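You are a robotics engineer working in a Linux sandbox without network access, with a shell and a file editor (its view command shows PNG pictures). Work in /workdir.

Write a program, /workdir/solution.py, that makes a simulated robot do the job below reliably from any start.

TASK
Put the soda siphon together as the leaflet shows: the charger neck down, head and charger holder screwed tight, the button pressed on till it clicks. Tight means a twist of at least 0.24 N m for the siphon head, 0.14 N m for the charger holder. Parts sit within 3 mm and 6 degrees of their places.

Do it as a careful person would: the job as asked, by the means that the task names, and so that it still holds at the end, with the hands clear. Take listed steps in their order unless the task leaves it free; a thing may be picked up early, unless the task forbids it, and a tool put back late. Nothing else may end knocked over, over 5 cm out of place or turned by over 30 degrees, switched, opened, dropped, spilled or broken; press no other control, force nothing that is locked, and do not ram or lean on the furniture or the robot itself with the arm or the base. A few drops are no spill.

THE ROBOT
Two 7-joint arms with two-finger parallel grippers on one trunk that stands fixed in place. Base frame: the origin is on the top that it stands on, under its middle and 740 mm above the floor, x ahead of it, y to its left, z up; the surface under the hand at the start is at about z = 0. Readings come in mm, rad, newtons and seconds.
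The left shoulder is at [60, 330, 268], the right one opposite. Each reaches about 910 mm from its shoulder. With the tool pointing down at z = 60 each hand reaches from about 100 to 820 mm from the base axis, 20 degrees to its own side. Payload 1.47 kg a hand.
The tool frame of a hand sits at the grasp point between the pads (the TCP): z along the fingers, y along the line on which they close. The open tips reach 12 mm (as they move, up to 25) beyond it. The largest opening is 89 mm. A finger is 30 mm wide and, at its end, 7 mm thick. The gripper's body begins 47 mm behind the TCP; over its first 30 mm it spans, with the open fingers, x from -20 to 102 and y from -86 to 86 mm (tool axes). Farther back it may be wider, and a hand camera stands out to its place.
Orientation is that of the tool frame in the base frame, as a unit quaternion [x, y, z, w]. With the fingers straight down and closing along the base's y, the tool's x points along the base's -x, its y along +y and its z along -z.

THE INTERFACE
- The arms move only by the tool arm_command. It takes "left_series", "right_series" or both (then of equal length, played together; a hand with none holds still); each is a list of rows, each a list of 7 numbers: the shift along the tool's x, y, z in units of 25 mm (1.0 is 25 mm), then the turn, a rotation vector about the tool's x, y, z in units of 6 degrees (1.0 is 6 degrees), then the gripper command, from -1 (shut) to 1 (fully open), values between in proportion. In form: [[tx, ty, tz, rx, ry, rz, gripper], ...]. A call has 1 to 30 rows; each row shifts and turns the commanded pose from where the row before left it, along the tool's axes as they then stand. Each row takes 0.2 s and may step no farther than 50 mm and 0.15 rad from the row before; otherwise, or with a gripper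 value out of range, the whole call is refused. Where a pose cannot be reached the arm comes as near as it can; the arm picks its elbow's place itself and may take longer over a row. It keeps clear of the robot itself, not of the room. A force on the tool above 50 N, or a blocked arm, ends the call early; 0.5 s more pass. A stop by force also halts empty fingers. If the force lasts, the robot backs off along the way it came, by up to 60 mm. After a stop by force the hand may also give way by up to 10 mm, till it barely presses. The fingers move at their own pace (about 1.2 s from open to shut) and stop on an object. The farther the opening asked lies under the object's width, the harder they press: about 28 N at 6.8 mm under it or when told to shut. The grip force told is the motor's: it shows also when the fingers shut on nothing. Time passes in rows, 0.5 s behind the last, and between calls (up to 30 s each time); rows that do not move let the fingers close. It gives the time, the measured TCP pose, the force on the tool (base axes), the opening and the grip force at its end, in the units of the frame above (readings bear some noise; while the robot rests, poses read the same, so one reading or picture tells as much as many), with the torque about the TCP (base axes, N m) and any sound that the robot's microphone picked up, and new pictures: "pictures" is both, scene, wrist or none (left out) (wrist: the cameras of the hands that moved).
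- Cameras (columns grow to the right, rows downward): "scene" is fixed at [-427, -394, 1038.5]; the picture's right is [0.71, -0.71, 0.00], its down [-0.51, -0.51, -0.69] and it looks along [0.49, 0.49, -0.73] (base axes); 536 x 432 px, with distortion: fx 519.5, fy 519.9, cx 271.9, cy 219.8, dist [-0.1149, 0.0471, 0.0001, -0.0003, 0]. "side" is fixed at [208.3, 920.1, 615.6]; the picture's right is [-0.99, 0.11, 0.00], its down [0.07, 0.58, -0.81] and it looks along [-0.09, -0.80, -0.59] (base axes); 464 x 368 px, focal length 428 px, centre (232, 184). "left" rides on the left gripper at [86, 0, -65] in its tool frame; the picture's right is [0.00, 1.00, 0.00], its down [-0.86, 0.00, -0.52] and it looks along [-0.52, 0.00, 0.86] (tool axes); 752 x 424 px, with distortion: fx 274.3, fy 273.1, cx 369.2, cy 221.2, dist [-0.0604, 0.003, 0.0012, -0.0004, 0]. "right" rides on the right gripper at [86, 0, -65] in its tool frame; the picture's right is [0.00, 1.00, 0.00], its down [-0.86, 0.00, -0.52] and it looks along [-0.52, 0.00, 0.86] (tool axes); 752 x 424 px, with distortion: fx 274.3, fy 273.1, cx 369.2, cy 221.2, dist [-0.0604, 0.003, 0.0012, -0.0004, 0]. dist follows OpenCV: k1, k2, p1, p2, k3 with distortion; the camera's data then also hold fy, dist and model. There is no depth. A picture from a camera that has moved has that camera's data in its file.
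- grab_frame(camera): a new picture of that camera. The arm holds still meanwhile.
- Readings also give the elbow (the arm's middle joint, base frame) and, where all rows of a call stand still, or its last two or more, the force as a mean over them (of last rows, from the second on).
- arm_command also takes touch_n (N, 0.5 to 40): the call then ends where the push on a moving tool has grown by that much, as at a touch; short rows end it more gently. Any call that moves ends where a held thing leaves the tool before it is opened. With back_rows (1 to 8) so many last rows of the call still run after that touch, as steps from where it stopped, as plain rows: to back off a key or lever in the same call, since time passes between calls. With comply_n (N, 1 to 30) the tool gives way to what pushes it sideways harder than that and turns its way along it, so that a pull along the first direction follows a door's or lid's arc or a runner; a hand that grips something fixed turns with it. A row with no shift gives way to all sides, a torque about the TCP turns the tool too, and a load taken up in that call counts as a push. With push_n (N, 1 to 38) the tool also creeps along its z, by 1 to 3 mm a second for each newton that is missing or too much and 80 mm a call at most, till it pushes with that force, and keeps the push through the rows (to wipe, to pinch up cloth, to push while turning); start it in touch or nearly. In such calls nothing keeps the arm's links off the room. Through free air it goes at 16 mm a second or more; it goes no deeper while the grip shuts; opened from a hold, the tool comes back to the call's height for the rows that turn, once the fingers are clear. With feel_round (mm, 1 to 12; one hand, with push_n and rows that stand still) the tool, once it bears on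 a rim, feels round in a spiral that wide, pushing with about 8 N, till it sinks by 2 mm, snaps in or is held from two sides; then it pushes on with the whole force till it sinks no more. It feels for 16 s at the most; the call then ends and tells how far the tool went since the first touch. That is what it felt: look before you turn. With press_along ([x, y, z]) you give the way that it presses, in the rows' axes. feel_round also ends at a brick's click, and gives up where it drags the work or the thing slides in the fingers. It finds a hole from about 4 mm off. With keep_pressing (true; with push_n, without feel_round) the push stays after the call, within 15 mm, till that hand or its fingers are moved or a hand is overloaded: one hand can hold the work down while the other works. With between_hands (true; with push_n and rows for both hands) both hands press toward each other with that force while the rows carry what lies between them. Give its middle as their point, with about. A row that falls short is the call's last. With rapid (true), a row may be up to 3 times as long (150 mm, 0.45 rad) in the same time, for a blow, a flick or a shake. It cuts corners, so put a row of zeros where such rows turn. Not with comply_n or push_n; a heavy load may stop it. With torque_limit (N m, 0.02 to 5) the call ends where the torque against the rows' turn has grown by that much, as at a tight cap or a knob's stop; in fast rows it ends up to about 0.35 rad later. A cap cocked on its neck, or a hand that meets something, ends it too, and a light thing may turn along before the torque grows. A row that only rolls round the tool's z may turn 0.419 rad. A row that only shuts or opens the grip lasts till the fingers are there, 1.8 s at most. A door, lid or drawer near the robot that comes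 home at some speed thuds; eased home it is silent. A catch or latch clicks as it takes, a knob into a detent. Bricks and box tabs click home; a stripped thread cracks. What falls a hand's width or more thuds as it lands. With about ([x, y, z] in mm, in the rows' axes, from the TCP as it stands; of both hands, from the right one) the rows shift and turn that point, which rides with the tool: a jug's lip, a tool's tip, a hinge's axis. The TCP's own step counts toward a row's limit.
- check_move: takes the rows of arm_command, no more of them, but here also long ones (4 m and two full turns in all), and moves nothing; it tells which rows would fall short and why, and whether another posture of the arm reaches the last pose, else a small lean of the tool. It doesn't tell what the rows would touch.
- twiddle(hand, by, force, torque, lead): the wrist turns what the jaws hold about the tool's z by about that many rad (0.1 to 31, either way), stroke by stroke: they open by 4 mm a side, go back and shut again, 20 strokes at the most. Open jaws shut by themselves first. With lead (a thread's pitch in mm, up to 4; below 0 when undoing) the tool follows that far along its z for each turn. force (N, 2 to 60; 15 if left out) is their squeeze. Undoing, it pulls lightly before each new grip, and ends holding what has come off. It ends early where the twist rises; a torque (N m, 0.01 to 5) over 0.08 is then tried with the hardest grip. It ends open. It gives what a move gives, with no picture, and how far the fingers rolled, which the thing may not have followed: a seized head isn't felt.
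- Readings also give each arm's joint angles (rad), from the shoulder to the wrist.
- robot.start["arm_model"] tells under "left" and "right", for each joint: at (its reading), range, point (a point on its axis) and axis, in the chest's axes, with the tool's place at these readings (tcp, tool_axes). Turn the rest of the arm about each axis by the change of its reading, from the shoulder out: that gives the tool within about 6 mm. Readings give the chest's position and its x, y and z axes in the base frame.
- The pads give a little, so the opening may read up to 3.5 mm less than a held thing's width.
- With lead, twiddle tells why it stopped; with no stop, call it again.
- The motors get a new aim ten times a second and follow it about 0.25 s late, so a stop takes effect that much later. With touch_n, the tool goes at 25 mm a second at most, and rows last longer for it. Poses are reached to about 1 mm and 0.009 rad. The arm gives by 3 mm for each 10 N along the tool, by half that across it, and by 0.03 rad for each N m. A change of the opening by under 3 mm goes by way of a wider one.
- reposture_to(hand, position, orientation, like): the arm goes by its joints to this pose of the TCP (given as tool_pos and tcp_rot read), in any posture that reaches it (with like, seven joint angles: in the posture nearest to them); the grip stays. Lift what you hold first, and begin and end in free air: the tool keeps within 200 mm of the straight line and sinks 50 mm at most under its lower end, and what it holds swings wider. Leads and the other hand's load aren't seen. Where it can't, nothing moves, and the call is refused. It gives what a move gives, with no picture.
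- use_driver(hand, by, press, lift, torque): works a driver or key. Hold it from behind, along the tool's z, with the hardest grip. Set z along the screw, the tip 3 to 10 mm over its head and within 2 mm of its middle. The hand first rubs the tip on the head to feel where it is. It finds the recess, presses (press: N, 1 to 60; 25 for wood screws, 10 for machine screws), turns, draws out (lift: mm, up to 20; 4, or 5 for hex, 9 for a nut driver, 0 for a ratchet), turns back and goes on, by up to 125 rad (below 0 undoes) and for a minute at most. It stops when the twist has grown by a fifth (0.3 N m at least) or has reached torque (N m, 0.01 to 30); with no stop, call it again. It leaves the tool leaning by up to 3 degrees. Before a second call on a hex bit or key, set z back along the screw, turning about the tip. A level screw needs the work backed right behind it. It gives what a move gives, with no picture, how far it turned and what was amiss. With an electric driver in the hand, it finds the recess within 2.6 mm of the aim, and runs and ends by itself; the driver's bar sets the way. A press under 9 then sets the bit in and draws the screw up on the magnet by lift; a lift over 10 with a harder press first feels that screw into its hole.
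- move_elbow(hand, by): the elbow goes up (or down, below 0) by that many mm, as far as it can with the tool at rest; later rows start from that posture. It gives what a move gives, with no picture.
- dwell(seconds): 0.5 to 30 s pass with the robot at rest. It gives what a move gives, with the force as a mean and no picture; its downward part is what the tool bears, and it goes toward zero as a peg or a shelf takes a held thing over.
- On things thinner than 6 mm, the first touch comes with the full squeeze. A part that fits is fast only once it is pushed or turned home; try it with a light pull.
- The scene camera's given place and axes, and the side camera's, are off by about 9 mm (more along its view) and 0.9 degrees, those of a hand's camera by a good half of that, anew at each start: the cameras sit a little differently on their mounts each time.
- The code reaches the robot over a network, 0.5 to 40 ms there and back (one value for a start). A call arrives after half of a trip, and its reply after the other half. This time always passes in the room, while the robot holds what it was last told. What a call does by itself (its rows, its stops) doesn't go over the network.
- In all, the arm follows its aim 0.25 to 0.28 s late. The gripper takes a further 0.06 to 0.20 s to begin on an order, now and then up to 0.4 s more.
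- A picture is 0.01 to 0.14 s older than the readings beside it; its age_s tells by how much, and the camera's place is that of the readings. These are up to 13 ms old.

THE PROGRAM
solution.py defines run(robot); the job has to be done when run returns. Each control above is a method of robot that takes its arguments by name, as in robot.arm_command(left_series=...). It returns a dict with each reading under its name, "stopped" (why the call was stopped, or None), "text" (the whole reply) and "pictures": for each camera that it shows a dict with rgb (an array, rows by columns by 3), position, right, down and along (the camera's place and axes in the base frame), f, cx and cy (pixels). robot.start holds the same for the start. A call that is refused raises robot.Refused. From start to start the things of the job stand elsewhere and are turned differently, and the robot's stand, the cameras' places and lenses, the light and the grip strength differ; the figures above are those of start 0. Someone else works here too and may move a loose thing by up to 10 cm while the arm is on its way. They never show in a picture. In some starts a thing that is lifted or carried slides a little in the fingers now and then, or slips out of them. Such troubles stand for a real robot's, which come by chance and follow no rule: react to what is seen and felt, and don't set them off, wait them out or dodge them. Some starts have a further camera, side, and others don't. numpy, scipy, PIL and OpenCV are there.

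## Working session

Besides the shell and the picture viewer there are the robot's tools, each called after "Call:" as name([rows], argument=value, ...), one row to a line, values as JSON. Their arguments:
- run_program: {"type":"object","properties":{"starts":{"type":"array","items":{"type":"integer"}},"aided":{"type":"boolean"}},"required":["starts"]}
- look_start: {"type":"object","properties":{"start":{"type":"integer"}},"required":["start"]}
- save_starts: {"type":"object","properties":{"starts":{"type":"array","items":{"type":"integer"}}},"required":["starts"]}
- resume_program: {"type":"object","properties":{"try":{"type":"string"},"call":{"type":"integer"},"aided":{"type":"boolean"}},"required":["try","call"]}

Start 0 reads:
time_s: 0.0
left_tool_pos: [364.5, 390.2, 332.3]
left_tcp_rot: [0.0, 1.0, 0.0, 0.0]
left_ft_force: [-0.7, 0.2, -0.3]
left_wrist_torque: [0.01, -0.02, 0.01]
left_opening: 88.7
left_gripper_force: 0.0
left_joint angles: [-0.955, -0.698, 0.524, 2.248, 0.326, 1.524, 2.588]
left_elbow: [-8.7, 189.8, 522.4]
right_tool_pos: [384.0, 77.7, 306.7]
right_tcp_rot: [0.0, 1.0, 0.0, 0.0]
right_ft_force: [0.6, -0.3, 0.3]
right_wrist_torque: [0.0, 0.03, -0.02]
right_opening: 88.8
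right_gripper_force: 0.0
right_joint angles: [0.806, 0.143, 0.101, 1.644, -0.014, 1.356, -2.231]
right_elbow: [120.6, -258.7, 549.3]
chest position: [-0.2, 0.0, 267.8]
chest axes: [[1.0, 0.0, 0.0], [0.0, 1.0, 0.0], [0.0, 0.0, 1.0]]
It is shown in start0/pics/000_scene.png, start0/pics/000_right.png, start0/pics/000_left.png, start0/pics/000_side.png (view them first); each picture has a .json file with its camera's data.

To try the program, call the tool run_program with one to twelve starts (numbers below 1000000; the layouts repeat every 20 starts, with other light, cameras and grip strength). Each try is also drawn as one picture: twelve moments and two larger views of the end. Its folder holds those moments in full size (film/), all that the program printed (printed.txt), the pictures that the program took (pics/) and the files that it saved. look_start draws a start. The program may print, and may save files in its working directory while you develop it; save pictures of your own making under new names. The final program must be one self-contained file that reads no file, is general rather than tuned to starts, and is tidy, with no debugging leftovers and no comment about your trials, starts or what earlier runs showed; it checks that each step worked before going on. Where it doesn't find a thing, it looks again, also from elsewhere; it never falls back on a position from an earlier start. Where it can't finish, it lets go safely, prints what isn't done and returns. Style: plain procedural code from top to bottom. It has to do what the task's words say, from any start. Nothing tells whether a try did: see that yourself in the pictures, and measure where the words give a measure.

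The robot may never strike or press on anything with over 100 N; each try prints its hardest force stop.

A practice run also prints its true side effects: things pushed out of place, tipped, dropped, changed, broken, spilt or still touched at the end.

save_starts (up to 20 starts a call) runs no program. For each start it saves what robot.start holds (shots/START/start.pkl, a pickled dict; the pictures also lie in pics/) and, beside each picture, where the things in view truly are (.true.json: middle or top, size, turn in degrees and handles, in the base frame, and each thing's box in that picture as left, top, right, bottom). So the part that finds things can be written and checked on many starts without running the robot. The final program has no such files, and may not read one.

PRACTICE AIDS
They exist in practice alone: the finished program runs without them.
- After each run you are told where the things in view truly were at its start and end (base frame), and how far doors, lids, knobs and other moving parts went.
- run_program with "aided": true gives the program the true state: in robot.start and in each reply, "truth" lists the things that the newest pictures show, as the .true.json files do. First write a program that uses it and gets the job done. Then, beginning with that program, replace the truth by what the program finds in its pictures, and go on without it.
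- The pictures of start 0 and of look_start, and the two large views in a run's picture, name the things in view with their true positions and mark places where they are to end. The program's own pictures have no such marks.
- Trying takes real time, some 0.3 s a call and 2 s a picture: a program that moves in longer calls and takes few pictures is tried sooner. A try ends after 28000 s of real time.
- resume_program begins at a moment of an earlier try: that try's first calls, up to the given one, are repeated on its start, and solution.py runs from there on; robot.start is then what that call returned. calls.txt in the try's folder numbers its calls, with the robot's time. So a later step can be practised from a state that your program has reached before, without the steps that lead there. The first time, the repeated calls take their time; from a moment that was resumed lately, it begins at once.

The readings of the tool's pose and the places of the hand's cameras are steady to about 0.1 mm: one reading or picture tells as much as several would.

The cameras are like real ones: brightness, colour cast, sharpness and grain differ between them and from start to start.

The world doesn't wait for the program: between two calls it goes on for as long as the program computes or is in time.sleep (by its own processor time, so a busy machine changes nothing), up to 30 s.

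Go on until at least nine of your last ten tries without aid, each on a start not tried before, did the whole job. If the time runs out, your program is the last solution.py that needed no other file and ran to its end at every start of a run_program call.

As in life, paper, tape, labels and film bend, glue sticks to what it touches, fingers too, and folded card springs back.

```bash
cd /workdir; ls -laR . | head -50; nproc; free -g; python3 -c "import cv2, numpy, scipy; print(cv2.__version__, numpy.__version__, scipy.__version__)"; pip list 2>/dev/null
```

```text
.:
total 16
drwxr-xr-x  4 agent agent 4096 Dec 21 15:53 .
drwxr-xr-x 22 root  root  4096 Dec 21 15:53 ..
drwxr-xr-x  2 agent agent 4096 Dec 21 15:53 pics
drwxr-xr-x  3 agent agent 4096 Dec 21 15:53 start0

./pics:
total 8
drwxr-xr-x 2 agent agent 4096 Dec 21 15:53 .
drwxr-xr-x 4 agent agent 4096 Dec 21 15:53 ..

./start0:
total 12
drwxr-xr-x 3 agent agent 4096 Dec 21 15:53 .
drwxr-xr-x 4 agent agent 4096 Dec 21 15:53 ..
drwxr-xr-x 2 agent agent 4096 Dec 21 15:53 pics

./start0/pics:
total 1300
drwxr-xr-x 2 agent agent   4096 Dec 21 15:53 .
drwxr-xr-x 3 agent agent   4096 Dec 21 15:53 ..
-rw-r--r-- 1 agent agent    266 Jan  1  1970 000_left.json
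-rw-r--r-- 1 agent agent 373748 Jan  1  1970 000_left.png
-rw-r--r-- 1 agent agent    268 Jan  1  1970 000_right.json
-rw-r--r-- 1 agent agent 356133 Jan  1  1970 000_right.png
-rw-r--r-- 1 agent agent    277 Jan  1  1970 000_scene.json
-rw-r--r-- 1 agent agent 321461 Jan  1  1970 000_scene.png
-rw-r--r-- 1 agent agent    194 Jan  1  1970 000_side.json
-rw-r--r-- 1 agent agent 245985 Jan  1  1970 000_side.png
2
               total        used        free      shared  buff/cache   available
Mem:               3           0           3           0           0           3
Swap:              0           0           0
4.12.0 2.3.5 1.16.1
```

View /workdir/start0/pics/000_scene.png

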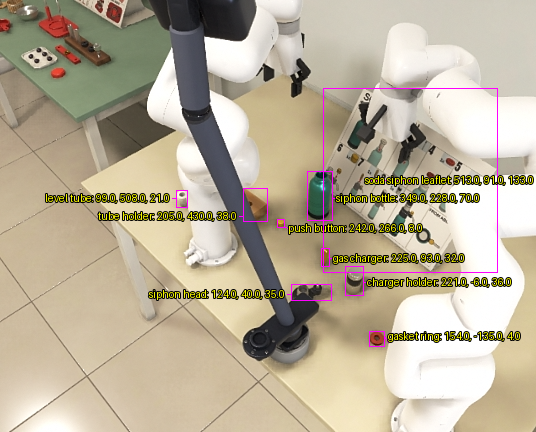

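View /workdir/start0/pics/000_right.png

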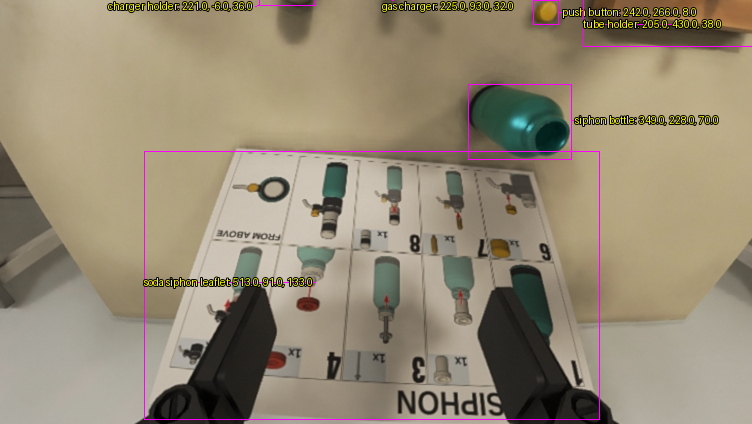

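View /workdir/start0/pics/000_left.png

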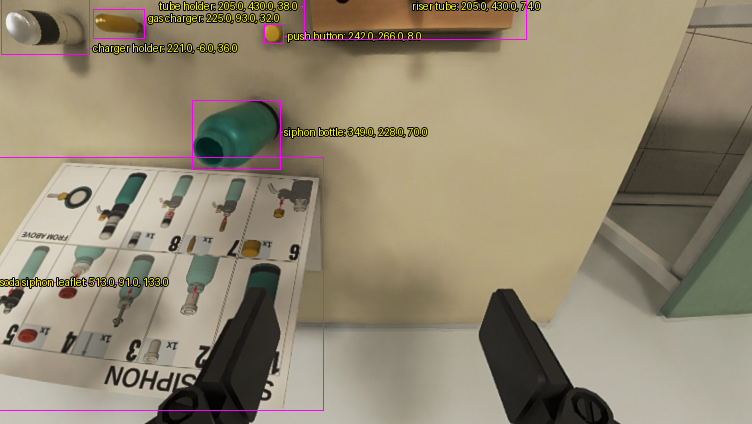

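View /workdir/start0/pics/000_side.png

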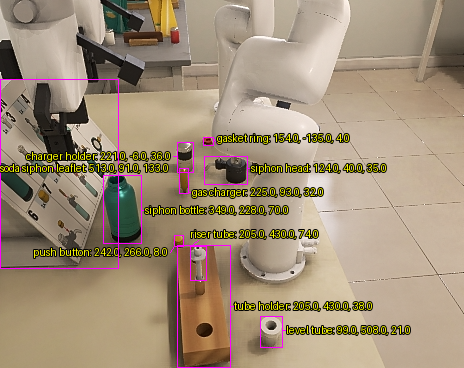

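Call:
save_starts(starts=[0,1,2,3,4,5,6,7,8,9,10,11,12,13,14,15,16,17,18,19])

```text
shots/0: start.pkl, pics/000_scene.true.json, pics/000_right.true.json, pics/000_left.true.json, pics/000_side.true.json
shots/1: start.pkl, pics/000_scene.true.json, pics/000_right.true.json, pics/000_left.true.json, pics/000_side.true.json
shots/2: start.pkl, pics/000_scene.true.json, pics/000_right.true.json, pics/000_left.true.json, pics/000_side.true.json
shots/3: start.pkl, pics/000_scene.true.json, pics/000_right.true.json, pics/000_left.true.json, pics/000_side.true.json
shots/4: start.pkl, pics/000_scene.true.json, pics/000_right.true.json, pics/000_left.true.json, pics/000_side.true.json
shots/5: start.pkl, pics/000_scene.true.json, pics/000_right.true.json, pics/000_left.true.json, pics/000_side.true.json
shots/6: start.pkl, pics/000_scene.true.json, pics/000_right.true.json, pics/000_left.true.json, pics/000_side.true.json
shots/7: start.pkl, pics/000_scene.true.json, pics/000_right.true.json, pics/000_left.true.json, pics/000_side.true.json
shots/8: start.pkl, pics/000_scene.true.json, pics/000_right.true.json, pics/000_left.true.json, pics/000_side.true.json
shots/9: start.pkl, pics/000_scene.true.json, pics/000_right.true.json, pics/000_left.true.json, pics/000_side.true.json
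shots/10: start.pkl, pics/000_scene.true.json, pics/000_right.true.json, pics/000_left.true.json, pics/000_side.true.json
shots/11: start.pkl, pics/000_scene.true.json, pics/000_right.true.json, pics/000_left.true.json, pics/000_side.true.json
shots/12: start.pkl, pics/000_scene.true.json, pics/000_right.true.json, pics/000_left.true.json, pics/000_side.true.json
shots/13: start.pkl, pics/000_scene.true.json, pics/000_right.true.json, pics/000_left.true.json, pics/000_side.true.json
shots/14: start.pkl, pics/000_scene.true.json, pics/000_right.true.json, pics/000_left.true.json, pics/000_side.true.json
shots/15: start.pkl, pics/000_scene.true.json, pics/000_right.true.json, pics/000_left.true.json, pics/000_side.true.json
shots/16: start.pkl, pics/000_scene.true.json, pics/000_right.true.json, pics/000_left.true.json, pics/000_side.true.json
shots/17: start.pkl, pics/000_scene.true.json, pics/000_right.true.json, pics/000_left.true.json, pics/000_side.true.json
shots/18: start.pkl, pics/000_scene.true.json, pics/000_right.true.json, pics/000_left.true.json, pics/000_side.true.json
shots/19: start.pkl, pics/000_scene.true.json, pics/000_right.true.json, pics/000_left.true.json, pics/000_side.true.json
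```

```bash
cd /workdir; cat start0/pics/*.json; ls -R shots | head -40; cat shots/0/pics/*side*.true.json
```

```text
{"position": [278.4, 390.9, 397.0], "right": [0.001, 1.0, 0.0006], "down": [0.8561, -0.0011, 0.5167], "along": [0.5167, 0.0, -0.8561], "f": 274.3, "cx": 369.2, "cy": 221.2, "fy": 273.1, "dist": [-0.0604, 0.003, 0.0012, -0.0004, 0], "model": "radial", "age_s": 0.039}{"position": [296.8, 78.4, 372.1], "right": [0.001, 1.0, 0.0007], "down": [0.8562, -0.0012, 0.5166], "along": [0.5166, 0.0001, -0.8562], "f": 274.3, "cx": 369.2, "cy": 221.2, "fy": 273.1, "dist": [-0.0604, 0.003, 0.0012, -0.0004, 0], "model": "radial", "age_s": 0.028}{"position": [-427.0, -394.0, 1038.5], "right": [0.7053, -0.7089, 0.0], "down": [-0.5145, -0.5119, -0.6879], "along": [0.4877, 0.4852, -0.7258], "f": 519.5, "cx": 271.9, "cy": 219.8, "fy": 519.9, "dist": [-0.1149, 0.0471, 0.0001, -0.0003, 0], "model": "radial", "age_s": 0.053}{"position": [208.3, 920.1, 615.6], "right": [-0.9934, 0.1147, 0.0], "down": [0.0676, 0.585, -0.8082], "along": [-0.0927, -0.8029, -0.5889], "f": 428.3, "cx": 232.0, "cy": 184.0, "age_s": 0.096}shots:
0
1
10
11
12
13
14
15
16
17
18
19
2
3
4
5
6
7
8
9

shots/0:
pics
start.pkl

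shots/0/pics:
000_left.json
000_left.png
000_left.true.json
000_right.json
000_right.png
000_right.true.json
000_scene.json
000_scene.png
000_scene.true.json
000_side.json
000_side.png
000_side.true.json

{"time_s": 0.0, "things": [{"name": "siphon bottle", "centre": [349.0, 228.0, 70.0], "size": [60.0, 60.0, 140.0], "yaw": -102.0, "tilt": 0, "foot_top_z": [0.0, 140.0], "box": [103, 175, 141, 243]}, {"name": "level tube", "centre": [99.0, 508.0, 21.0], "size": [32.0, 32.0, 41.0], "yaw": 43.0, "tilt": 0, "foot_top_z": [0.0, 41.0], "box": [260, 316, 282, 347]}, {"name": "riser tube", "centre": [205.0, 430.0, 74.0], "size": [26.0, 26.0, 136.0], "yaw": -88.0, "tilt": 0, "foot_top_z": [6.0, 142.0], "box": [190, 246, 206, 280]}, {"name": "gasket ring", "centre": [154.0, -135.0, 4.0], "size": [31.0, 31.0, 8.0], "yaw": 97.0, "tilt": 0, "foot_top_z": [0.0, 8.0], "box": [203, 137, 213, 145]}, {"name": "gas charger", "centre": [225.0, 93.0, 32.0], "size": [18.0, 18.0, 64.0], "yaw": 134.0, "tilt": 0, "foot_top_z": [0.0, 64.0], "box": [179, 168, 188, 193]}, {"name": "siphon head", "centre": [124.0, 40.0, 35.0], "size": [106.0, 51.0, 70.0], "yaw": -14.0, "tilt": 0, "foot_top_z": [0.0, 70.0], "box": [204, 156, 247, 184]}, {"name": "push button", "centre": [242.0, 266.0, 8.0], "size": [19.0, 19.0, 15.0], "yaw": -56.0, "tilt": 0, "foot_top_z": [0.0, 15.0], "box": [174, 235, 183, 246]}, {"name": "charger holder", "centre": [221.0, -6.0, 36.0], "size": [36.0, 36.0, 72.0], "yaw": -15.0, "tilt": 0, "foot_top_z": [0.0, 72.0], "box": [177, 142, 193, 172]}, {"name": "soda siphon leaflet", "centre": [513.0, 91.0, 133.0], "size": [420.0, 193.0, 265.0], "yaw": -94.0, "tilt": 0, "foot_top_z": [0.0, 265.0], "box": [0, 79, 118, 268]}, {"name": "tube holder", "centre": [205.0, 430.0, 38.0], "size": [220.0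, 70.0, 75.0], "yaw": -88.0, "tilt": 0, "foot_top_z": [0.0, 75.0], "box": [177, 245, 230, 367]}]}
```

```bash
cd /workdir; cat > /tmp/t.py <<'E'
import json,glob,pickle
import numpy as np
for s in range(20):
    T={}
    for f in glob.glob(f'shots/{s}/pics/*.true.json'):
        for t in json.load(open(f))['things']:
            T[t['name']]=t
    st=pickle.load(open(f'shots/{s}/start.pkl','rb'))
    print(s, st['left_tool_pos'], st['right_tool_pos'], st['pictures']['scene']['position'], list(st['pictures']))
    for k in sorted(T):
        t=T[k]; print('   ',k,t['centre'],t['size'],t['yaw'],t['tilt'],{a:b for a,b in t.items() if a not in('name','centre','size','yaw','tilt','box','foot_top_z')} or '')
st=pickle.load(open(f'shots/0/start.pkl','rb'))
for k,v in st.items():
    if k!='pictures': print(k,v)
print({k:v for k,v in st['pictures']['left'].items() if k!='rgb'})
E
python3 /tmp/t.py
```

```text
0 [364.5, 390.2, 332.3] [384.0, 77.7, 306.7] [-427.  -394.  1038.5] ['scene', 'right', 'left', 'side']
    charger holder [221.0, -6.0, 36.0] [36.0, 36.0, 72.0] -15.0 0 
    gas charger [225.0, 93.0, 32.0] [18.0, 18.0, 64.0] 134.0 0 
    gasket ring [154.0, -135.0, 4.0] [31.0, 31.0, 8.0] 97.0 0 
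    level tube [99.0, 508.0, 21.0] [32.0, 32.0, 41.0] 43.0 0 
    push button [242.0, 266.0, 8.0] [19.0, 19.0, 15.0] -56.0 0 
    riser tube [205.0, 430.0, 74.0] [26.0, 26.0, 136.0] -88.0 0 
    siphon bottle [349.0, 228.0, 70.0] [60.0, 60.0, 140.0] -102.0 0 
    siphon head [124.0, 40.0, 35.0] [106.0, 51.0, 70.0] -14.0 0 
    soda siphon leaflet [513.0, 91.0, 133.0] [420.0, 193.0, 265.0] -94.0 0 
    tube holder [205.0, 430.0, 38.0] [220.0, 70.0, 75.0] -88.0 0 
1 [391.4, -6.2, 375.3] [367.0, -503.4, 344.8] [358.  658.9 632.7] ['scene', 'right', 'left', 'side']
    charger holder [224.0, -190.0, 36.0] [36.0, 36.0, 72.0] -172.0 0 
    gas charger [252.0, 239.0, 32.0] [18.0, 18.0, 64.0] 33.0 0 
    gasket ring [177.0, -507.0, 4.0] [31.0, 31.0, 8.0] 84.0 0 
    level tube [179.0, 280.0, 21.0] [32.0, 32.0, 41.0] -108.0 0 
    push button [164.0, -142.0, 8.0] [19.0, 19.0, 15.0] 124.0 0 
    riser tube [114.0, 131.0, 74.0] [26.0, 26.0, 136.0] -85.0 0 
    siphon bottle [222.0, -381.0, 70.0] [60.0, 60.0, 140.0] -95.0 0 
    siphon head [383.0, -376.0, 35.0] [106.0, 51.0, 70.0] 27.0 0 
    soda siphon leaflet [519.0, -11.0, 133.0] [420.0, 193.0, 265.0] -88.0 0 
2 [340.2, 425.1, 346.5] [389.5, 41.4, 336.7] [-204.1 -462.8  806.7] ['scene', 'right', 'left', 'side']
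    charger holder [-121.0, 245.0, 36.0] [36.0, 36.0, 72.0] 143.0 0 
    gas charger [444.0, 305.0, 32.0] [18.0, 18.0, 64.0] -38.0 0 
    gasket ring [91.0, 88.0, 4.0] [31.0, 31.0, 8.0] 73.0 0 
    level tube [172.0, 333.0, 21.0] [32.0, 32.0, 41.0] -21.0 0 
    push button [135.0, 219.0, 8.0] [19.0, 19.0, 15.0] 85.0 0 
    riser tube [374.0, 468.0, 74.0] [26.0, 26.0, 136.0] -155.0 0 
    siphon bottle [228.0, 177.0, 70.0] [60.0, 60.0, 140.0] -151.0 0 
    siphon head [-111.0, -77.0, 35.0] [106.0, 51.0, 70.0] -78.0 0 
    soda siphon leaflet [467.0, 40.0, 133.0] [420.0, 193.0, 265.0] -147.0 0 
    tube holder [374.0, 468.0, 38.0] [220.0, 70.0, 75.0] -155.0 0 
3 [462.8, 13.3, 308.1] [433.8, -329.9, 307.7] [-505.6  270.   642.1] ['scene', 'right', 'left', 'side']
    charger holder [95.0, -513.0, 36.0] [36.0, 36.0, 72.0] -93.0 0 
    gas charger [11.0, 122.0, 32.0] [18.0, 18.0, 64.0] -91.0 0 
    gasket ring [233.0, -230.0, 4.0] [31.0, 31.0, 8.0] 110.0 0 
    level tube [147.0, -112.0, 21.0] [32.0, 32.0, 41.0] 42.0 0 
    push button [264.0, -126.0, 8.0] [19.0, 19.0, 15.0] 26.0 0 
    riser tube [187.0, 161.0, 74.0] [26.0, 26.0, 136.0] -92.0 0 
    siphon bottle [283.0, -324.0, 70.0] [60.0, 60.0, 140.0] -170.0 0 
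    siphon head [178.0, -361.0, 35.0] [106.0, 51.0, 70.0] -75.0 0 
    soda siphon leaflet [518.0, -237.0, 133.0] [420.0, 193.0, 265.0] -69.0 0 
    tube holder [187.0, 161.0, 38.0] [220.0, 70.0, 75.0] -92.0 0 
4 [186.1, 710.2, 328.4] [462.7, 15.1, 311.1] [-1462.3  -565.1  1467.9] ['scene', 'right', 'left', 'side']
    charger holder [335.0, -120.0, 36.0] [36.0, 36.0, 72.0] 110.0 0 
    gas charger [86.0, 523.0, 32.0] [18.0, 18.0, 64.0] 153.0 0 
    gasket ring [189.0, -246.0, 4.0] [31.0, 31.0, 8.0] -137.0 0 
    level tube [192.0, 319.0, 21.0] [32.0, 32.0, 41.0] -85.0 0 
    push button [360.0, 108.0, 8.0] [19.0, 19.0, 15.0] -136.0 0 
    riser tube [315.0, 558.0, 74.0] [26.0, 26.0, 136.0] -72.0 0 
    siphon bottle [157.0, 119.0, 70.0] [60.0, 60.0, 140.0] 24.0 0 
    siphon head [275.0, 332.0, 35.0] [106.0, 51.0, 70.0] 82.0 0 
    soda siphon leaflet [561.0, 197.0, 133.0] [420.0, 193.0, 265.0] -109.0 0 
    tube holder [315.0, 558.0, 38.0] [220.0, 70.0, 75.0] -72.0 0 
5 [462.8, -5.2, 354.9] [186.3, -710.1, 328.6] [ 330.7  -39.2 1131.2] ['scene', 'right', 'left', 'side']
    charger holder [177.0, -314.0, 36.0] [36.0, 36.0, 72.0] -52.0 0 
    gas charger [118.0, -116.0, 32.0] [18.0, 18.0, 64.0] 2.0 0 
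    gasket ring [307.0, -485.0, 4.0] [31.0, 31.0, 8.0] -83.0 0 
    level tube [248.0, -106.0, 21.0] [32.0, 32.0, 41.0] -43.0 0 
    push button [193.0, -254.0, 8.0] [19.0, 19.0, 15.0] 3.0 0 
    riser tube [174.0, 153.0, 74.0] [26.0, 26.0, 136.0] -118.0 0 
    siphon bottle [287.0, -189.0, 70.0] [60.0, 60.0, 140.0] -56.0 0 
    siphon head [203.0, -440.0, 35.0] [106.0, 51.0, 70.0] 33.0 0 
    soda siphon leaflet [536.0, -245.0, 133.0] [420.0, 193.0, 265.0] -100.0 0 
6 [391.2, 411.4, 308.7] [462.4, 19.9, 313.0] [791.9 199.  960.5] ['scene', 'right', 'left', 'side']
    charger holder [106.0, 110.0, 36.0] [36.0, 36.0, 72.0] -170.0 0 
    gas charger [334.0, 295.0, 32.0] [18.0, 18.0, 64.0] 118.0 0 
    gasket ring [239.0, 323.0, 4.0] [31.0, 31.0, 8.0] 87.0 0 
    level tube [416.0, 676.0, 21.0] [32.0, 32.0, 41.0] 11.0 0 
    push button [328.0, 496.0, 8.0] [19.0, 19.0, 15.0] 144.0 0 
    riser tube [479.0, 470.0, 74.0] [26.0, 26.0, 136.0] -150.0 0 
    siphon bottle [23.0, 200.0, 70.0] [60.0, 60.0, 140.0] -179.0 0 
    siphon head [1.0, -154.0, 35.0] [106.0, 51.0, 70.0] -33.0 0 
    soda siphon leaflet [419.0, 96.0, 133.0] [420.0, 193.0, 265.0] -125.0 0 
    tube holder [479.0, 470.0, 38.0] [220.0, 70.0, 75.0] -150.0 0 
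7 [462.7, -4.8, 349.1] [68.2, -730.5, 400.6] [ 666.4 -653.7  909.3] ['scene', 'right', 'left', 'side']
    charger holder [207.0, -330.0, 36.0] [36.0, 36.0, 72.0] 57.0 0 
    gas charger [414.0, 10.0, 32.0] [18.0, 18.0, 64.0] -60.0 0 
    gasket ring [304.0, -600.0, 4.0] [31.0, 31.0, 8.0] 104.0 0 
    level tube [269.0, -97.0, 21.0] [32.0, 32.0, 41.0] 78.0 0 
    push button [176.0, -598.0, 8.0] [19.0, 19.0, 15.0] -55.0 0 
    riser tube [197.0, 96.0, 74.0] [26.0, 26.0, 136.0] -85.0 0 
    siphon bottle [165.0, -130.0, 70.0] [60.0, 60.0, 140.0] 137.0 0 
    siphon head [301.0, -260.0, 35.0] [106.0, 51.0, 70.0] -114.0 0 
    soda siphon leaflet [493.0, -284.0, 133.0] [420.0, 193.0, 265.0] -88.0 0 
    tube holder [197.0, 96.0, 38.0] [220.0, 70.0, 75.0] -85.0 0 
8 [317.4, -43.6, 403.1] [186.2, -710.1, 386.4] [ 289.6 -188.4 1500.6] ['scene', 'right', 'left', 'side']
    charger holder [25.0, -445.0, 36.0] [36.0, 36.0, 72.0] -135.0 0 
    gas charger [105.0, -228.0, 32.0] [18.0, 18.0, 64.0] -74.0 0 
    gasket ring [57.0, -531.0, 4.0] [31.0, 31.0, 8.0] -10.0 0 
    level tube [319.0, -108.0, 21.0] [32.0, 32.0, 41.0] 46.0 0 
    push button [55.0, -708.0, 8.0] [19.0, 19.0, 15.0] -102.0 0 
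    riser tube [174.0, 116.0, 74.0] [26.0, 26.0, 136.0] -109.0 0 
    siphon bottle [235.0, -134.0, 70.0] [60.0, 60.0, 140.0] -107.0 0 
    siphon head [128.0, -136.0, 35.0] [106.0, 51.0, 70.0] 113.0 0 
    soda siphon leaflet [482.0, -227.0, 133.0] [420.0, 193.0, 265.0] -86.0 0 
    tube holder [174.0, 116.0, 38.0] [220.0, 70.0, 75.0] -109.0 0 
9 [393.4, 417.5, 377.6] [462.8, 1.2, 377.9] [465.4 898.  683.4] ['scene', 'right', 'left', 'side']
    charger holder [63.0, 128.0, 36.0] [36.0, 36.0, 72.0] 136.0 0 
    gas charger [317.0, 444.0, 32.0] [18.0, 18.0, 64.0] 157.0 0 
    gasket ring [168.0, 255.0, 4.0] [31.0, 31.0, 8.0] -145.0 0 
    level tube [411.0, 536.0, 21.0] [32.0, 32.0, 41.0] 158.0 0 
    push button [387.0, 177.0, 8.0] [19.0, 19.0, 15.0] -91.0 0 
    riser tube [516.0, 388.0, 74.0] [26.0, 26.0, 136.0] -107.0 0 
    siphon bottle [267.0, 303.0, 70.0] [60.0, 60.0, 140.0] -160.0 0 
    siphon head [78.0, -147.0, 35.0] [106.0, 51.0, 70.0] 20.0 0 
    soda siphon leaflet [511.0, 21.0, 133.0] [420.0, 193.0, 265.0] -127.0 0 
    tube holder [516.0, 388.0, 38.0] [220.0, 70.0, 75.0] -107.0 0 
10 [364.4, 143.1, 387.6] [427.3, -177.5, 300.2] [ 417.5 -769.6  726.4] ['scene', 'right', 'left', 'side']
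    charger holder [30.0, -462.0, 36.0] [36.0, 36.0, 72.0] 84.0 0 
    gas charger [117.0, 195.0, 32.0] [18.0, 18.0, 64.0] 44.0 0 
    gasket ring [134.0, -191.0, 4.0] [31.0, 31.0, 8.0] -107.0 0 
    level tube [260.0, -96.0, 21.0] [32.0, 32.0, 41.0] -7.0 0 
    push button [187.0, -203.0, 8.0] [19.0, 19.0, 15.0] 100.0 0 
    riser tube [218.0, 145.0, 74.0] [26.0, 26.0, 136.0] -92.0 0 
    siphon bottle [104.0, -96.0, 70.0] [60.0, 60.0, 140.0] 37.0 0 
    siphon head [286.0, -280.0, 35.0] [106.0, 51.0, 70.0] 72.0 0 
    soda siphon leaflet [556.0, -13.0, 133.0] [420.0, 193.0, 265.0] -78.0 0 
    tube holder [218.0, 145.0, 38.0] [220.0, 70.0, 75.0] -92.0 0 
11 [383.5, 513.1, 299.8] [317.0, 46.1, 396.8] [ 250.8 1009.6  768.9] ['scene', 'right', 'left', 'side']
    charger holder [125.0, 244.0, 36.0] [36.0, 36.0, 72.0] -26.0 0 
    gas charger [153.0, 466.0, 32.0] [18.0, 18.0, 64.0] -39.0 0 
    gasket ring [124.0, 85.0, 4.0] [31.0, 31.0, 8.0] -11.0 0 
    level tube [311.0, 612.0, 21.0] [32.0, 32.0, 41.0] -87.0 0 
    push button [310.0, 348.0, 8.0] [19.0, 19.0, 15.0] 145.0 0 
    riser tube [542.0, 464.0, 74.0] [26.0, 26.0, 136.0] -126.0 0 
    siphon bottle [229.0, 256.0, 70.0] [60.0, 60.0, 140.0] 95.0 0 
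    siphon head [-70.0, -68.0, 35.0] [106.0, 51.0, 70.0] -57.0 0 
    soda siphon leaflet [549.0, 116.0, 133.0] [420.0, 193.0, 265.0] -128.0 0 
    tube holder [542.0, 464.0, 38.0] [220.0, 70.0, 75.0] -126.0 0 
12 [346.8, 441.0, 376.4] [319.1, 27.8, 367.7] [ 881.9  517.8 1167.7] ['scene', 'right', 'left', 'side']
    charger holder [52.0, 211.0, 36.0] [36.0, 36.0, 72.0] 53.0 0 
    gas charger [291.0, 533.0, 32.0] [18.0, 18.0, 64.0] 161.0 0 
    gasket ring [126.0, 130.0, 4.0] [31.0, 31.0, 8.0] -30.0 0 
    level tube [476.0, 212.0, 21.0] [32.0, 32.0, 41.0] 78.0 0 
    push button [159.0, 229.0, 8.0] [19.0, 19.0, 15.0] -160.0 0 
    riser tube [463.0, 505.0, 74.0] [26.0, 26.0, 136.0] -132.0 0 
    siphon bottle [250.0, 66.0, 70.0] [60.0, 60.0, 140.0] 39.0 0 
    siphon head [-13.0, 139.0, 35.0] [106.0, 51.0, 70.0] 61.0 0 
    soda siphon leaflet [547.0, 58.0, 133.0] [420.0, 193.0, 265.0] -129.0 0 
    tube holder [463.0, 505.0, 38.0] [220.0, 70.0, 75.0] -132.0 0 
13 [426.8, 509.6, 293.4] [390.1, 34.2, 334.4] [ 325.2  177.  1139. ] ['scene', 'right', 'left', 'side']
    charger holder [131.0, 178.0, 36.0] [36.0, 36.0, 72.0] -64.0 0 
    gas charger [545.0, 580.0, 32.0] [18.0, 18.0, 64.0] 166.0 0 
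    gasket ring [153.0, -25.0, 4.0] [31.0, 31.0, 8.0] 13.0 0 
    level tube [280.0, 286.0, 21.0] [32.0, 32.0, 41.0] 6.0 0 
    push button [118.0, 78.0, 8.0] [19.0, 19.0, 15.0] 127.0 0 
    riser tube [471.0, 448.0, 74.0] [26.0, 26.0, 136.0] -135.0 0 
    siphon bottle [249.0, 425.0, 70.0] [60.0, 60.0, 140.0] -12.0 0 
    siphon head [-121.0, 133.0, 35.0] [106.0, 51.0, 70.0] 123.0 0 
    soda siphon leaflet [477.0, 4.0, 133.0] [420.0, 193.0, 265.0] -152.0 0 
    tube holder [471.0, 448.0, 38.0] [220.0, 70.0, 75.0] -135.0 0 
14 [317.6, 43.5, 401.2] [384.5, -257.5, 294.3] [641.1 179.5 897.6] ['scene', 'right', 'left', 'side']
    charger holder [204.0, -401.0, 36.0] [36.0, 36.0, 72.0] -19.0 0 
    gas charger [379.0, 202.0, 32.0] [18.0, 18.0, 64.0] 134.0 0 
    gasket ring [379.0, -382.0, 4.0] [31.0, 31.0, 8.0] -8.0 0 
    level tube [58.0, 178.0, 21.0] [32.0, 32.0, 41.0] 74.0 0 
    push button [298.0, -137.0, 8.0] [19.0, 19.0, 15.0] 93.0 0 
    riser tube [182.0, 90.0, 74.0] [26.0, 26.0, 136.0] -121.0 0 
    siphon bottle [128.0, -173.0, 70.0] [60.0, 60.0, 140.0] 62.0 0 
    siphon head [313.0, -292.0, 35.0] [106.0, 51.0, 70.0] -35.0 0 
    soda siphon leaflet [548.0, -63.0, 133.0] [420.0, 193.0, 265.0] -109.0 0 
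    tube holder [182.0, 90.0, 38.0] [220.0, 70.0, 75.0] -121.0 0 
15 [411.5, 461.9, 325.9] [386.4, 63.0, 358.0] [  33.7 1099.3 1055.6] ['scene', 'right', 'left', 'side']
    charger holder [175.0, 111.0, 36.0] [36.0, 36.0, 72.0] -156.0 0 
    gas charger [250.0, 204.0, 32.0] [18.0, 18.0, 64.0] 64.0 0 
    gasket ring [229.0, -26.0, 4.0] [31.0, 31.0, 8.0] 98.0 0 
    level tube [294.0, 284.0, 21.0] [32.0, 32.0, 41.0] -82.0 0 
    push button [228.0, 324.0, 8.0] [19.0, 19.0, 15.0] 90.0 0 
    riser tube [311.0, 471.0, 74.0] [26.0, 26.0, 136.0] -140.0 0 
    siphon bottle [331.0, 156.0, 70.0] [60.0, 60.0, 140.0] 136.0 0 
    siphon head [-66.0, -126.0, 35.0] [106.0, 51.0, 70.0] 77.0 0 
    soda siphon leaflet [518.0, 59.0, 133.0] [420.0, 193.0, 265.0] -128.0 0 
    tube holder [311.0, 471.0, 38.0] [220.0, 70.0, 75.0] -140.0 0 
16 [347.7, 180.1, 381.9] [356.2, -163.0, 327.3] [-178.3  368.7  923.8] ['scene', 'right', 'left', 'side']
    charger holder [169.0, -183.0, 36.0] [36.0, 36.0, 72.0] -102.0 0 
    gas charger [144.0, 108.0, 32.0] [18.0, 18.0, 64.0] -70.0 0 
    gasket ring [66.0, -99.0, 4.0] [31.0, 31.0, 8.0] -109.0 0 
    level tube [178.0, 162.0, 21.0] [32.0, 32.0, 41.0] 145.0 0 
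    push button [233.0, -117.0, 8.0] [19.0, 19.0, 15.0] -48.0 0 
    riser tube [226.0, 390.0, 74.0] [26.0, 26.0, 136.0] -52.0 0 
    siphon bottle [254.0, -195.0, 70.0] [60.0, 60.0, 140.0] -139.0 0 
    siphon head [196.0, -407.0, 35.0] [106.0, 51.0, 70.0] 29.0 0 
    soda siphon leaflet [540.0, -30.0, 133.0] [420.0, 193.0, 265.0] -78.0 0 
    tube holder [226.0, 390.0, 38.0] [220.0, 70.0, 75.0] -52.0 0 
17 [314.7, 466.8, 388.2] [434.1, -330.1, 356.9] [600.3 616.5 789.6] ['scene', 'right', 'left', 'side']
    charger holder [13.0, -246.0, 36.0] [36.0, 36.0, 72.0] 61.0 0 
    gas charger [210.0, 249.0, 32.0] [18.0, 18.0, 64.0] 96.0 0 
    gasket ring [212.0, -239.0, 4.0] [31.0, 31.0, 8.0] -77.0 0 
    level tube [188.0, 151.0, 21.0] [32.0, 32.0, 41.0] -48.0 0 
    push button [107.0, -160.0, 8.0] [19.0, 19.0, 15.0] 29.0 0 
    riser tube [334.0, 353.0, 74.0] [26.0, 26.0, 136.0] -78.0 0 
    siphon bottle [157.0, 64.0, 70.0] [60.0, 60.0, 140.0] 125.0 0 
    siphon head [335.0, -378.0, 35.0] [106.0, 51.0, 70.0] -85.0 0 
    soda siphon leaflet [502.0, -14.0, 133.0] [420.0, 193.0, 265.0] -100.0 0 
    tube holder [334.0, 353.0, 38.0] [220.0, 70.0, 75.0] -78.0 0 
18 [318.1, -38.5, 403.1] [337.3, -506.6, 348.1] [1222.9 -644.6  821.3] ['scene', 'right', 'left', 'side']
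    charger holder [448.0, -432.0, 36.0] [36.0, 36.0, 72.0] -64.0 0 
    gas charger [202.0, -12.0, 32.0] [18.0, 18.0, 64.0] 143.0 0 
    gasket ring [161.0, -371.0, 4.0] [31.0, 31.0, 8.0] 43.0 0 
    level tube [101.0, -68.0, 21.0] [32.0, 32.0, 41.0] -27.0 0 
    push button [257.0, -129.0, 8.0] [19.0, 19.0, 15.0] -58.0 0 
    riser tube [91.0, -175.0, 74.0] [26.0, 26.0, 136.0] -42.0 0 
    siphon bottle [334.0, -496.0, 70.0] [60.0, 60.0, 140.0] -6.0 0 
    siphon head [394.0, -205.0, 35.0] [106.0, 51.0, 70.0] 128.0 0 
    soda siphon leaflet [550.0, -42.0, 133.0] [420.0, 193.0, 265.0] -39.0 0 
19 [360.5, 417.5, 358.2] [327.0, -329.9, 357.1] [363.7 992.1 676.8] ['scene', 'right', 'left', 'side']
    charger holder [-135.0, 71.0, 36.0] [36.0, 36.0, 72.0] 82.0 0 
    gas charger [493.0, 276.0, 32.0] [18.0, 18.0, 64.0] 136.0 0 
    gasket ring [175.0, 151.0, 4.0] [31.0, 31.0, 8.0] -96.0 0 
    level tube [241.0, 501.0, 21.0] [32.0, 32.0, 41.0] 93.0 0 
    push button [295.0, 280.0, 8.0] [19.0, 19.0, 15.0] 30.0 0 
    riser tube [455.0, 434.0, 74.0] [26.0, 26.0, 136.0] -136.0 0 
    siphon bottle [103.0, 232.0, 70.0] [60.0, 60.0, 140.0] -156.0 0 
    siphon head [160.0, -36.0, 35.0] [106.0, 51.0, 70.0] 25.0 0 
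    tube holder [455.0, 434.0, 38.0] [220.0, 70.0, 75.0] -136.0 0 
stopped None
text time_s: 0.0
left_tool_pos: [364.5, 390.2, 332.3]
left_tcp_rot: [0.0, 1.0, 0.0, 0.0]
left_ft_force: [-0.7, 0.2, -0.3]
left_wrist_torque: [0.01, -0.02, 0.01]
left_opening: 88.7
left_gripper_force: 0.0
left_joint angles: [-0.955, -0.698, 0.524, 2.248, 0.326, 1.524, 2.588]
left_elbow: [-8.7, 189.8, 522.4]
right_tool_pos: [384.0, 77.7, 306.7]
right_tcp_rot: [0.0, 1.0, 0.0, 0.0]
right_ft_force: [0.6, -0.3, 0.3]
right_wrist_torque: [0.0, 0.03, -0.02]
right_opening: 88.8
right_gripper_force: 0.0
right_joint angles: [0.806, 0.143, 0.101, 1.644, -0.014, 1.356, -2.231]
right_elbow: [120.6, -258.7, 549.3]
chest position: [-0.2, 0.0, 267.8]
chest axes: [[1.0, 0.0, 0.0], [0.0, 1.0, 0.0], [0.0, 0.0, 1.0]]
time_s 0.0
left_tool_pos [364.5, 390.2, 332.3]
left_tcp_rot [0.0, 1.0, 0.0, 0.0]
left_ft_force [-0.7, 0.2, -0.3]
left_wrist_torque [0.01, -0.02, 0.01]
left_opening 88.7
left_gripper_force 0.0
left_joint angles [-0.955, -0.698, 0.524, 2.248, 0.326, 1.524, 2.588]
left_elbow [-8.7, 189.8, 522.4]
right_tool_pos [384.0, 77.7, 306.7]
right_tcp_rot [0.0, 1.0, 0.0, 0.0]
right_ft_force [0.6, -0.3, 0.3]
right_wrist_torque [0.0, 0.03, -0.02]
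right_opening 88.8
right_gripper_force 0.0
right_joint angles [0.806, 0.143, 0.101, 1.644, -0.014, 1.356, -2.231]
right_elbow [120.6, -258.7, 549.3]
chest position [-0.2, 0.0, 267.8]
chest axes [[1.0, 0.0, 0.0], [0.0, 1.0, 0.0], [0.0, 0.0, 1.0]]
arm_model {'left': {'at': [-0.9547, -0.69743, 0.52342, 2.24781, 0.32725, 1.5242, 2.58745], 'range': [[-3.05433, 3.05433], [-2.02458, 2.05949], [-3.05433, 3.05433], [-0.05236, 3.15905], [-3.05433, 3.05433], [-1.65806, 3.10669], [-3.05433, 3.05433]], 'point': [[60.0, 330.0, 0.0], [60.0, 330.0, 0.0], [-48.7, 176.4, 224.6], [-7.2, 189.7, 253.8], [299.8, 350.4, 311.1], [299.8, 350.4, 311.1], [364.4, 390.4, 214.1]], 'axis': [[0.0, 0.0, -1.0], [-0.8162, 0.5778, 0.0], [0.3711, 0.5242, -0.7665], [-0.4856, 0.8131, 0.321], [-0.8494, -0.5257, 0.0467], [-0.5263, 0.8503, -0.0001], [0.0, 0.0001, 1.0]], 'slides': [False, False, False, False, False, False, False], 'tcp': [364.4, 390.3, 64.3], 'tool_axes': [[-1.0, 0.0, 0.0], [0.0, 1.0, -0.0001], [0.0, -0.0001, -1.0]]}, 'right': {'at': [0.80599, 0.14277, 0.10193, 1.6434, -0.01484, 1.35612, -2.2314], 'range': [[-3.05433, 3.05433], [-2.02458, 2.05949], [-3.05433, 3.05433], [-0.05236, 3.15905], [-3.05433, 3.05433], [-1.65806, 3.10669], [-3.05433, 3.05433]], 'point': [[60.0, -330.0, 0.0], [60.0, -330.0, 0.0], [88.9, -299.9, 290.1], [120.8, -258.9, 282.6], [337.2, 17.6, 285.4], [337.2, 17.6, 285.4], [383.8, 77.6, 188.4]], 'axis': [[0.0, 0.0, 1.0], [-0.7215, 0.6924, 0.0], [0.0985, 0.1026, 0.9898], [-0.7875, 0.6161, 0.0145], [0.5996, 0.7715, -0.213], [-0.7896, 0.6137, 0.0], [0.0, 0.0001, -1.0]], 'slides': [False, False, False, False, False, False, False], 'tcp': [383.8, 77.7, 38.6], 'tool_axes': [[-1.0, 0.0001, 0.0], [0.0001, 1.0, 0.0001], [0.0, 0.0001, -1.0]]}}
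{'position': array([278.4, 390.9, 397. ]), 'right': array([1.e-03, 1.e+00, 6.e-04]), 'down': array([ 0.8561, -0.0011,  0.5167]), 'along': array([ 0.5167,  0.    , -0.8561]), 'f': 274.3, 'cx': 369.2, 'cy': 221.2, 'fy': 273.1, 'dist': array([-0.0604,  0.003 ,  0.0012, -0.0004,  0.    ]), 'model': 'radial', 'age_s': 0.039}
```

```bash
cd /workdir; mkdir -p v; cat > /tmp/m.py <<'E'
import cv2,numpy as np
for k in range(5):
    rows=[]
    for s in range(4*k,4*k+4):
        ims=[]
        for c in ('scene','side','left'):
            im=cv2.imread(f'shots/{s}/pics/000_{c}.png')
            im=cv2.resize(im,(int(im.shape[1]*400/im.shape[0]),400))
            cv2.putText(im,f'{s} {c}',(5,20),0,0.7,(0,0,255),2)
            ims.append(im)
        r=np.hstack(ims); 
        r=np.pad(r,((0,0),(0,max(0,1900-r.shape[1])),(0,0)))[:,:1900]
        rows.append(r)
    cv2.imwrite(f'v/m{k}.png',np.vstack(rows))
im=cv2.imread('shots/0/pics/000_right.png')[140:424,130:620]
cv2.imwrite('v/l.png',cv2.resize(cv2.rotate(im,cv2.ROTATE_180),None,fx=3,fy=3,interpolation=cv2.INTER_CUBIC))
E
python3 /tmp/m.py; for s in 0 1 2 3 4 5 6 7 8 9; do python3 -c "
import cv2
print([cv2.imread('shots/$s/pics/000_%s.png'%c).shape for c in ('scene','side','left','right')])"; cat shots/$s/pics/000_left.json; echo; done
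```

```text
[(432, 536, 3), (368, 464, 3), (424, 752, 3), (424, 752, 3)]
{"position": [278.4, 390.9, 397.0], "right": [0.001, 1.0, 0.0006], "down": [0.8561, -0.0011, 0.5167], "along": [0.5167, 0.0, -0.8561], "f": 274.3, "cx": 369.2, "cy": 221.2, "fy": 273.1, "dist": [-0.0604, 0.003, 0.0012, -0.0004, 0], "model": "radial", "age_s": 0.039}
[(432, 536, 3), (368, 464, 3), (424, 752, 3), (424, 752, 3)]
{"position": [304.9, -6.6, 439.9], "right": [0.0, 1.0, -0.0008], "down": [0.8561, 0.0003, 0.5168], "along": [0.5168, -0.0007, -0.8561], "f": 274.3, "cx": 369.2, "cy": 221.2, "fy": 273.1, "dist": [-0.0604, 0.003, 0.0012, -0.0004, 0], "model": "radial", "age_s": 0.034}
[(432, 536, 3), (368, 464, 3), (424, 752, 3), (424, 752, 3)]
{"position": [254.2, 424.9, 410.8], "right": [-0.0012, 1.0, -0.0006], "down": [0.8553, 0.0014, 0.5181], "along": [0.5181, 0.0001, -0.8553], "f": 274.3, "cx": 369.2, "cy": 221.2, "fy": 273.1, "dist": [-0.0604, 0.003, 0.0012, -0.0004, 0], "model": "radial", "age_s": 0.097}
[(432, 536, 3), (368, 464, 3), (424, 752, 3), (424, 752, 3)]
{"position": [375.9, 13.2, 372.6], "right": [-0.0005, 1.0, -0.0006], "down": [0.856, 0.0008, 0.5169], "along": [0.5169, -0.0002, -0.856], "f": 274.3, "cx": 369.2, "cy": 221.2, "fy": 273.1, "dist": [-0.0604, 0.003, 0.0012, -0.0004, 0], "model": "radial", "age_s": 0.021}
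[(432, 536, 3), (368, 464, 3), (424, 752, 3), (424, 752, 3)]
{"position": [100.1, 710.5, 392.9], "right": [0.0002, 1.0, -0.0002], "down": [0.8562, -0.0, 0.5167], "along": [0.5167, -0.0003, -0.8562], "f": 274.3, "cx": 369.2, "cy": 221.2, "fy": 273.1, "dist": [-0.0604, 0.003, 0.0012, -0.0004, 0], "model": "radial", "age_s": 0.023}
[(432, 536, 3), (368, 464, 3), (424, 752, 3), (424, 752, 3)]
{"position": [375.6, -5.2, 419.2], "right": [-0.0001, 1.0, -0.0014], "down": [0.856, 0.0008, 0.517], "along": [0.517, -0.0011, -0.856], "f": 274.3, "cx": 369.2, "cy": 221.2, "fy": 273.1, "dist": [-0.0604, 0.003, 0.0012, -0.0004, 0], "model": "radial", "age_s": 0.036}
[(432, 536, 3), (368, 464, 3), (424, 752, 3), (424, 752, 3)]
{"position": [304.8, 411.6, 373.3], "right": [0.0002, 1.0, -0.0006], "down": [0.8561, 0.0001, 0.5168], "along": [0.5168, -0.0006, -0.8561], "f": 274.3, "cx": 369.2, "cy": 221.2, "fy": 273.1, "dist": [-0.0604, 0.003, 0.0012, -0.0004, 0], "model": "radial", "age_s": 0.041}
[(432, 536, 3), (368, 464, 3), (424, 752, 3), (424, 752, 3)]
{"position": [376.0, -5.3, 413.8], "right": [0.0002, 1.0, -0.0007], "down": [0.8559, 0.0002, 0.5171], "along": [0.5171, -0.0007, -0.8559], "f": 274.3, "cx": 369.2, "cy": 221.2, "fy": 273.1, "dist": [-0.0604, 0.003, 0.0012, -0.0004, 0], "model": "radial", "age_s": 0.069}
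[(432, 536, 3), (368, 464, 3), (424, 752, 3), (424, 752, 3)]
{"position": [231.7, -43.7, 467.5], "right": [0.0001, 1.0, -0.0], "down": [0.8563, -0.0001, 0.5165], "along": [0.5165, -0.0001, -0.8563], "f": 274.3, "cx": 369.2, "cy": 221.2, "fy": 273.1, "dist": [-0.0604, 0.003, 0.0012, -0.0004, 0], "model": "radial", "age_s": 0.039}
[(432, 536, 3), (368, 464, 3), (424, 752, 3), (424, 752, 3)]
{"position": [307.0, 417.3, 442.0], "right": [-0.0002, 1.0, 0.001], "down": [0.8561, -0.0004, 0.5169], "along": [0.5169, 0.001, -0.8561], "f": 274.3, "cx": 369.2, "cy": 221.2, "fy": 273.1, "dist": [-0.0604, 0.003, 0.0012, -0.0004, 0], "model": "radial", "age_s": 0.023}
```

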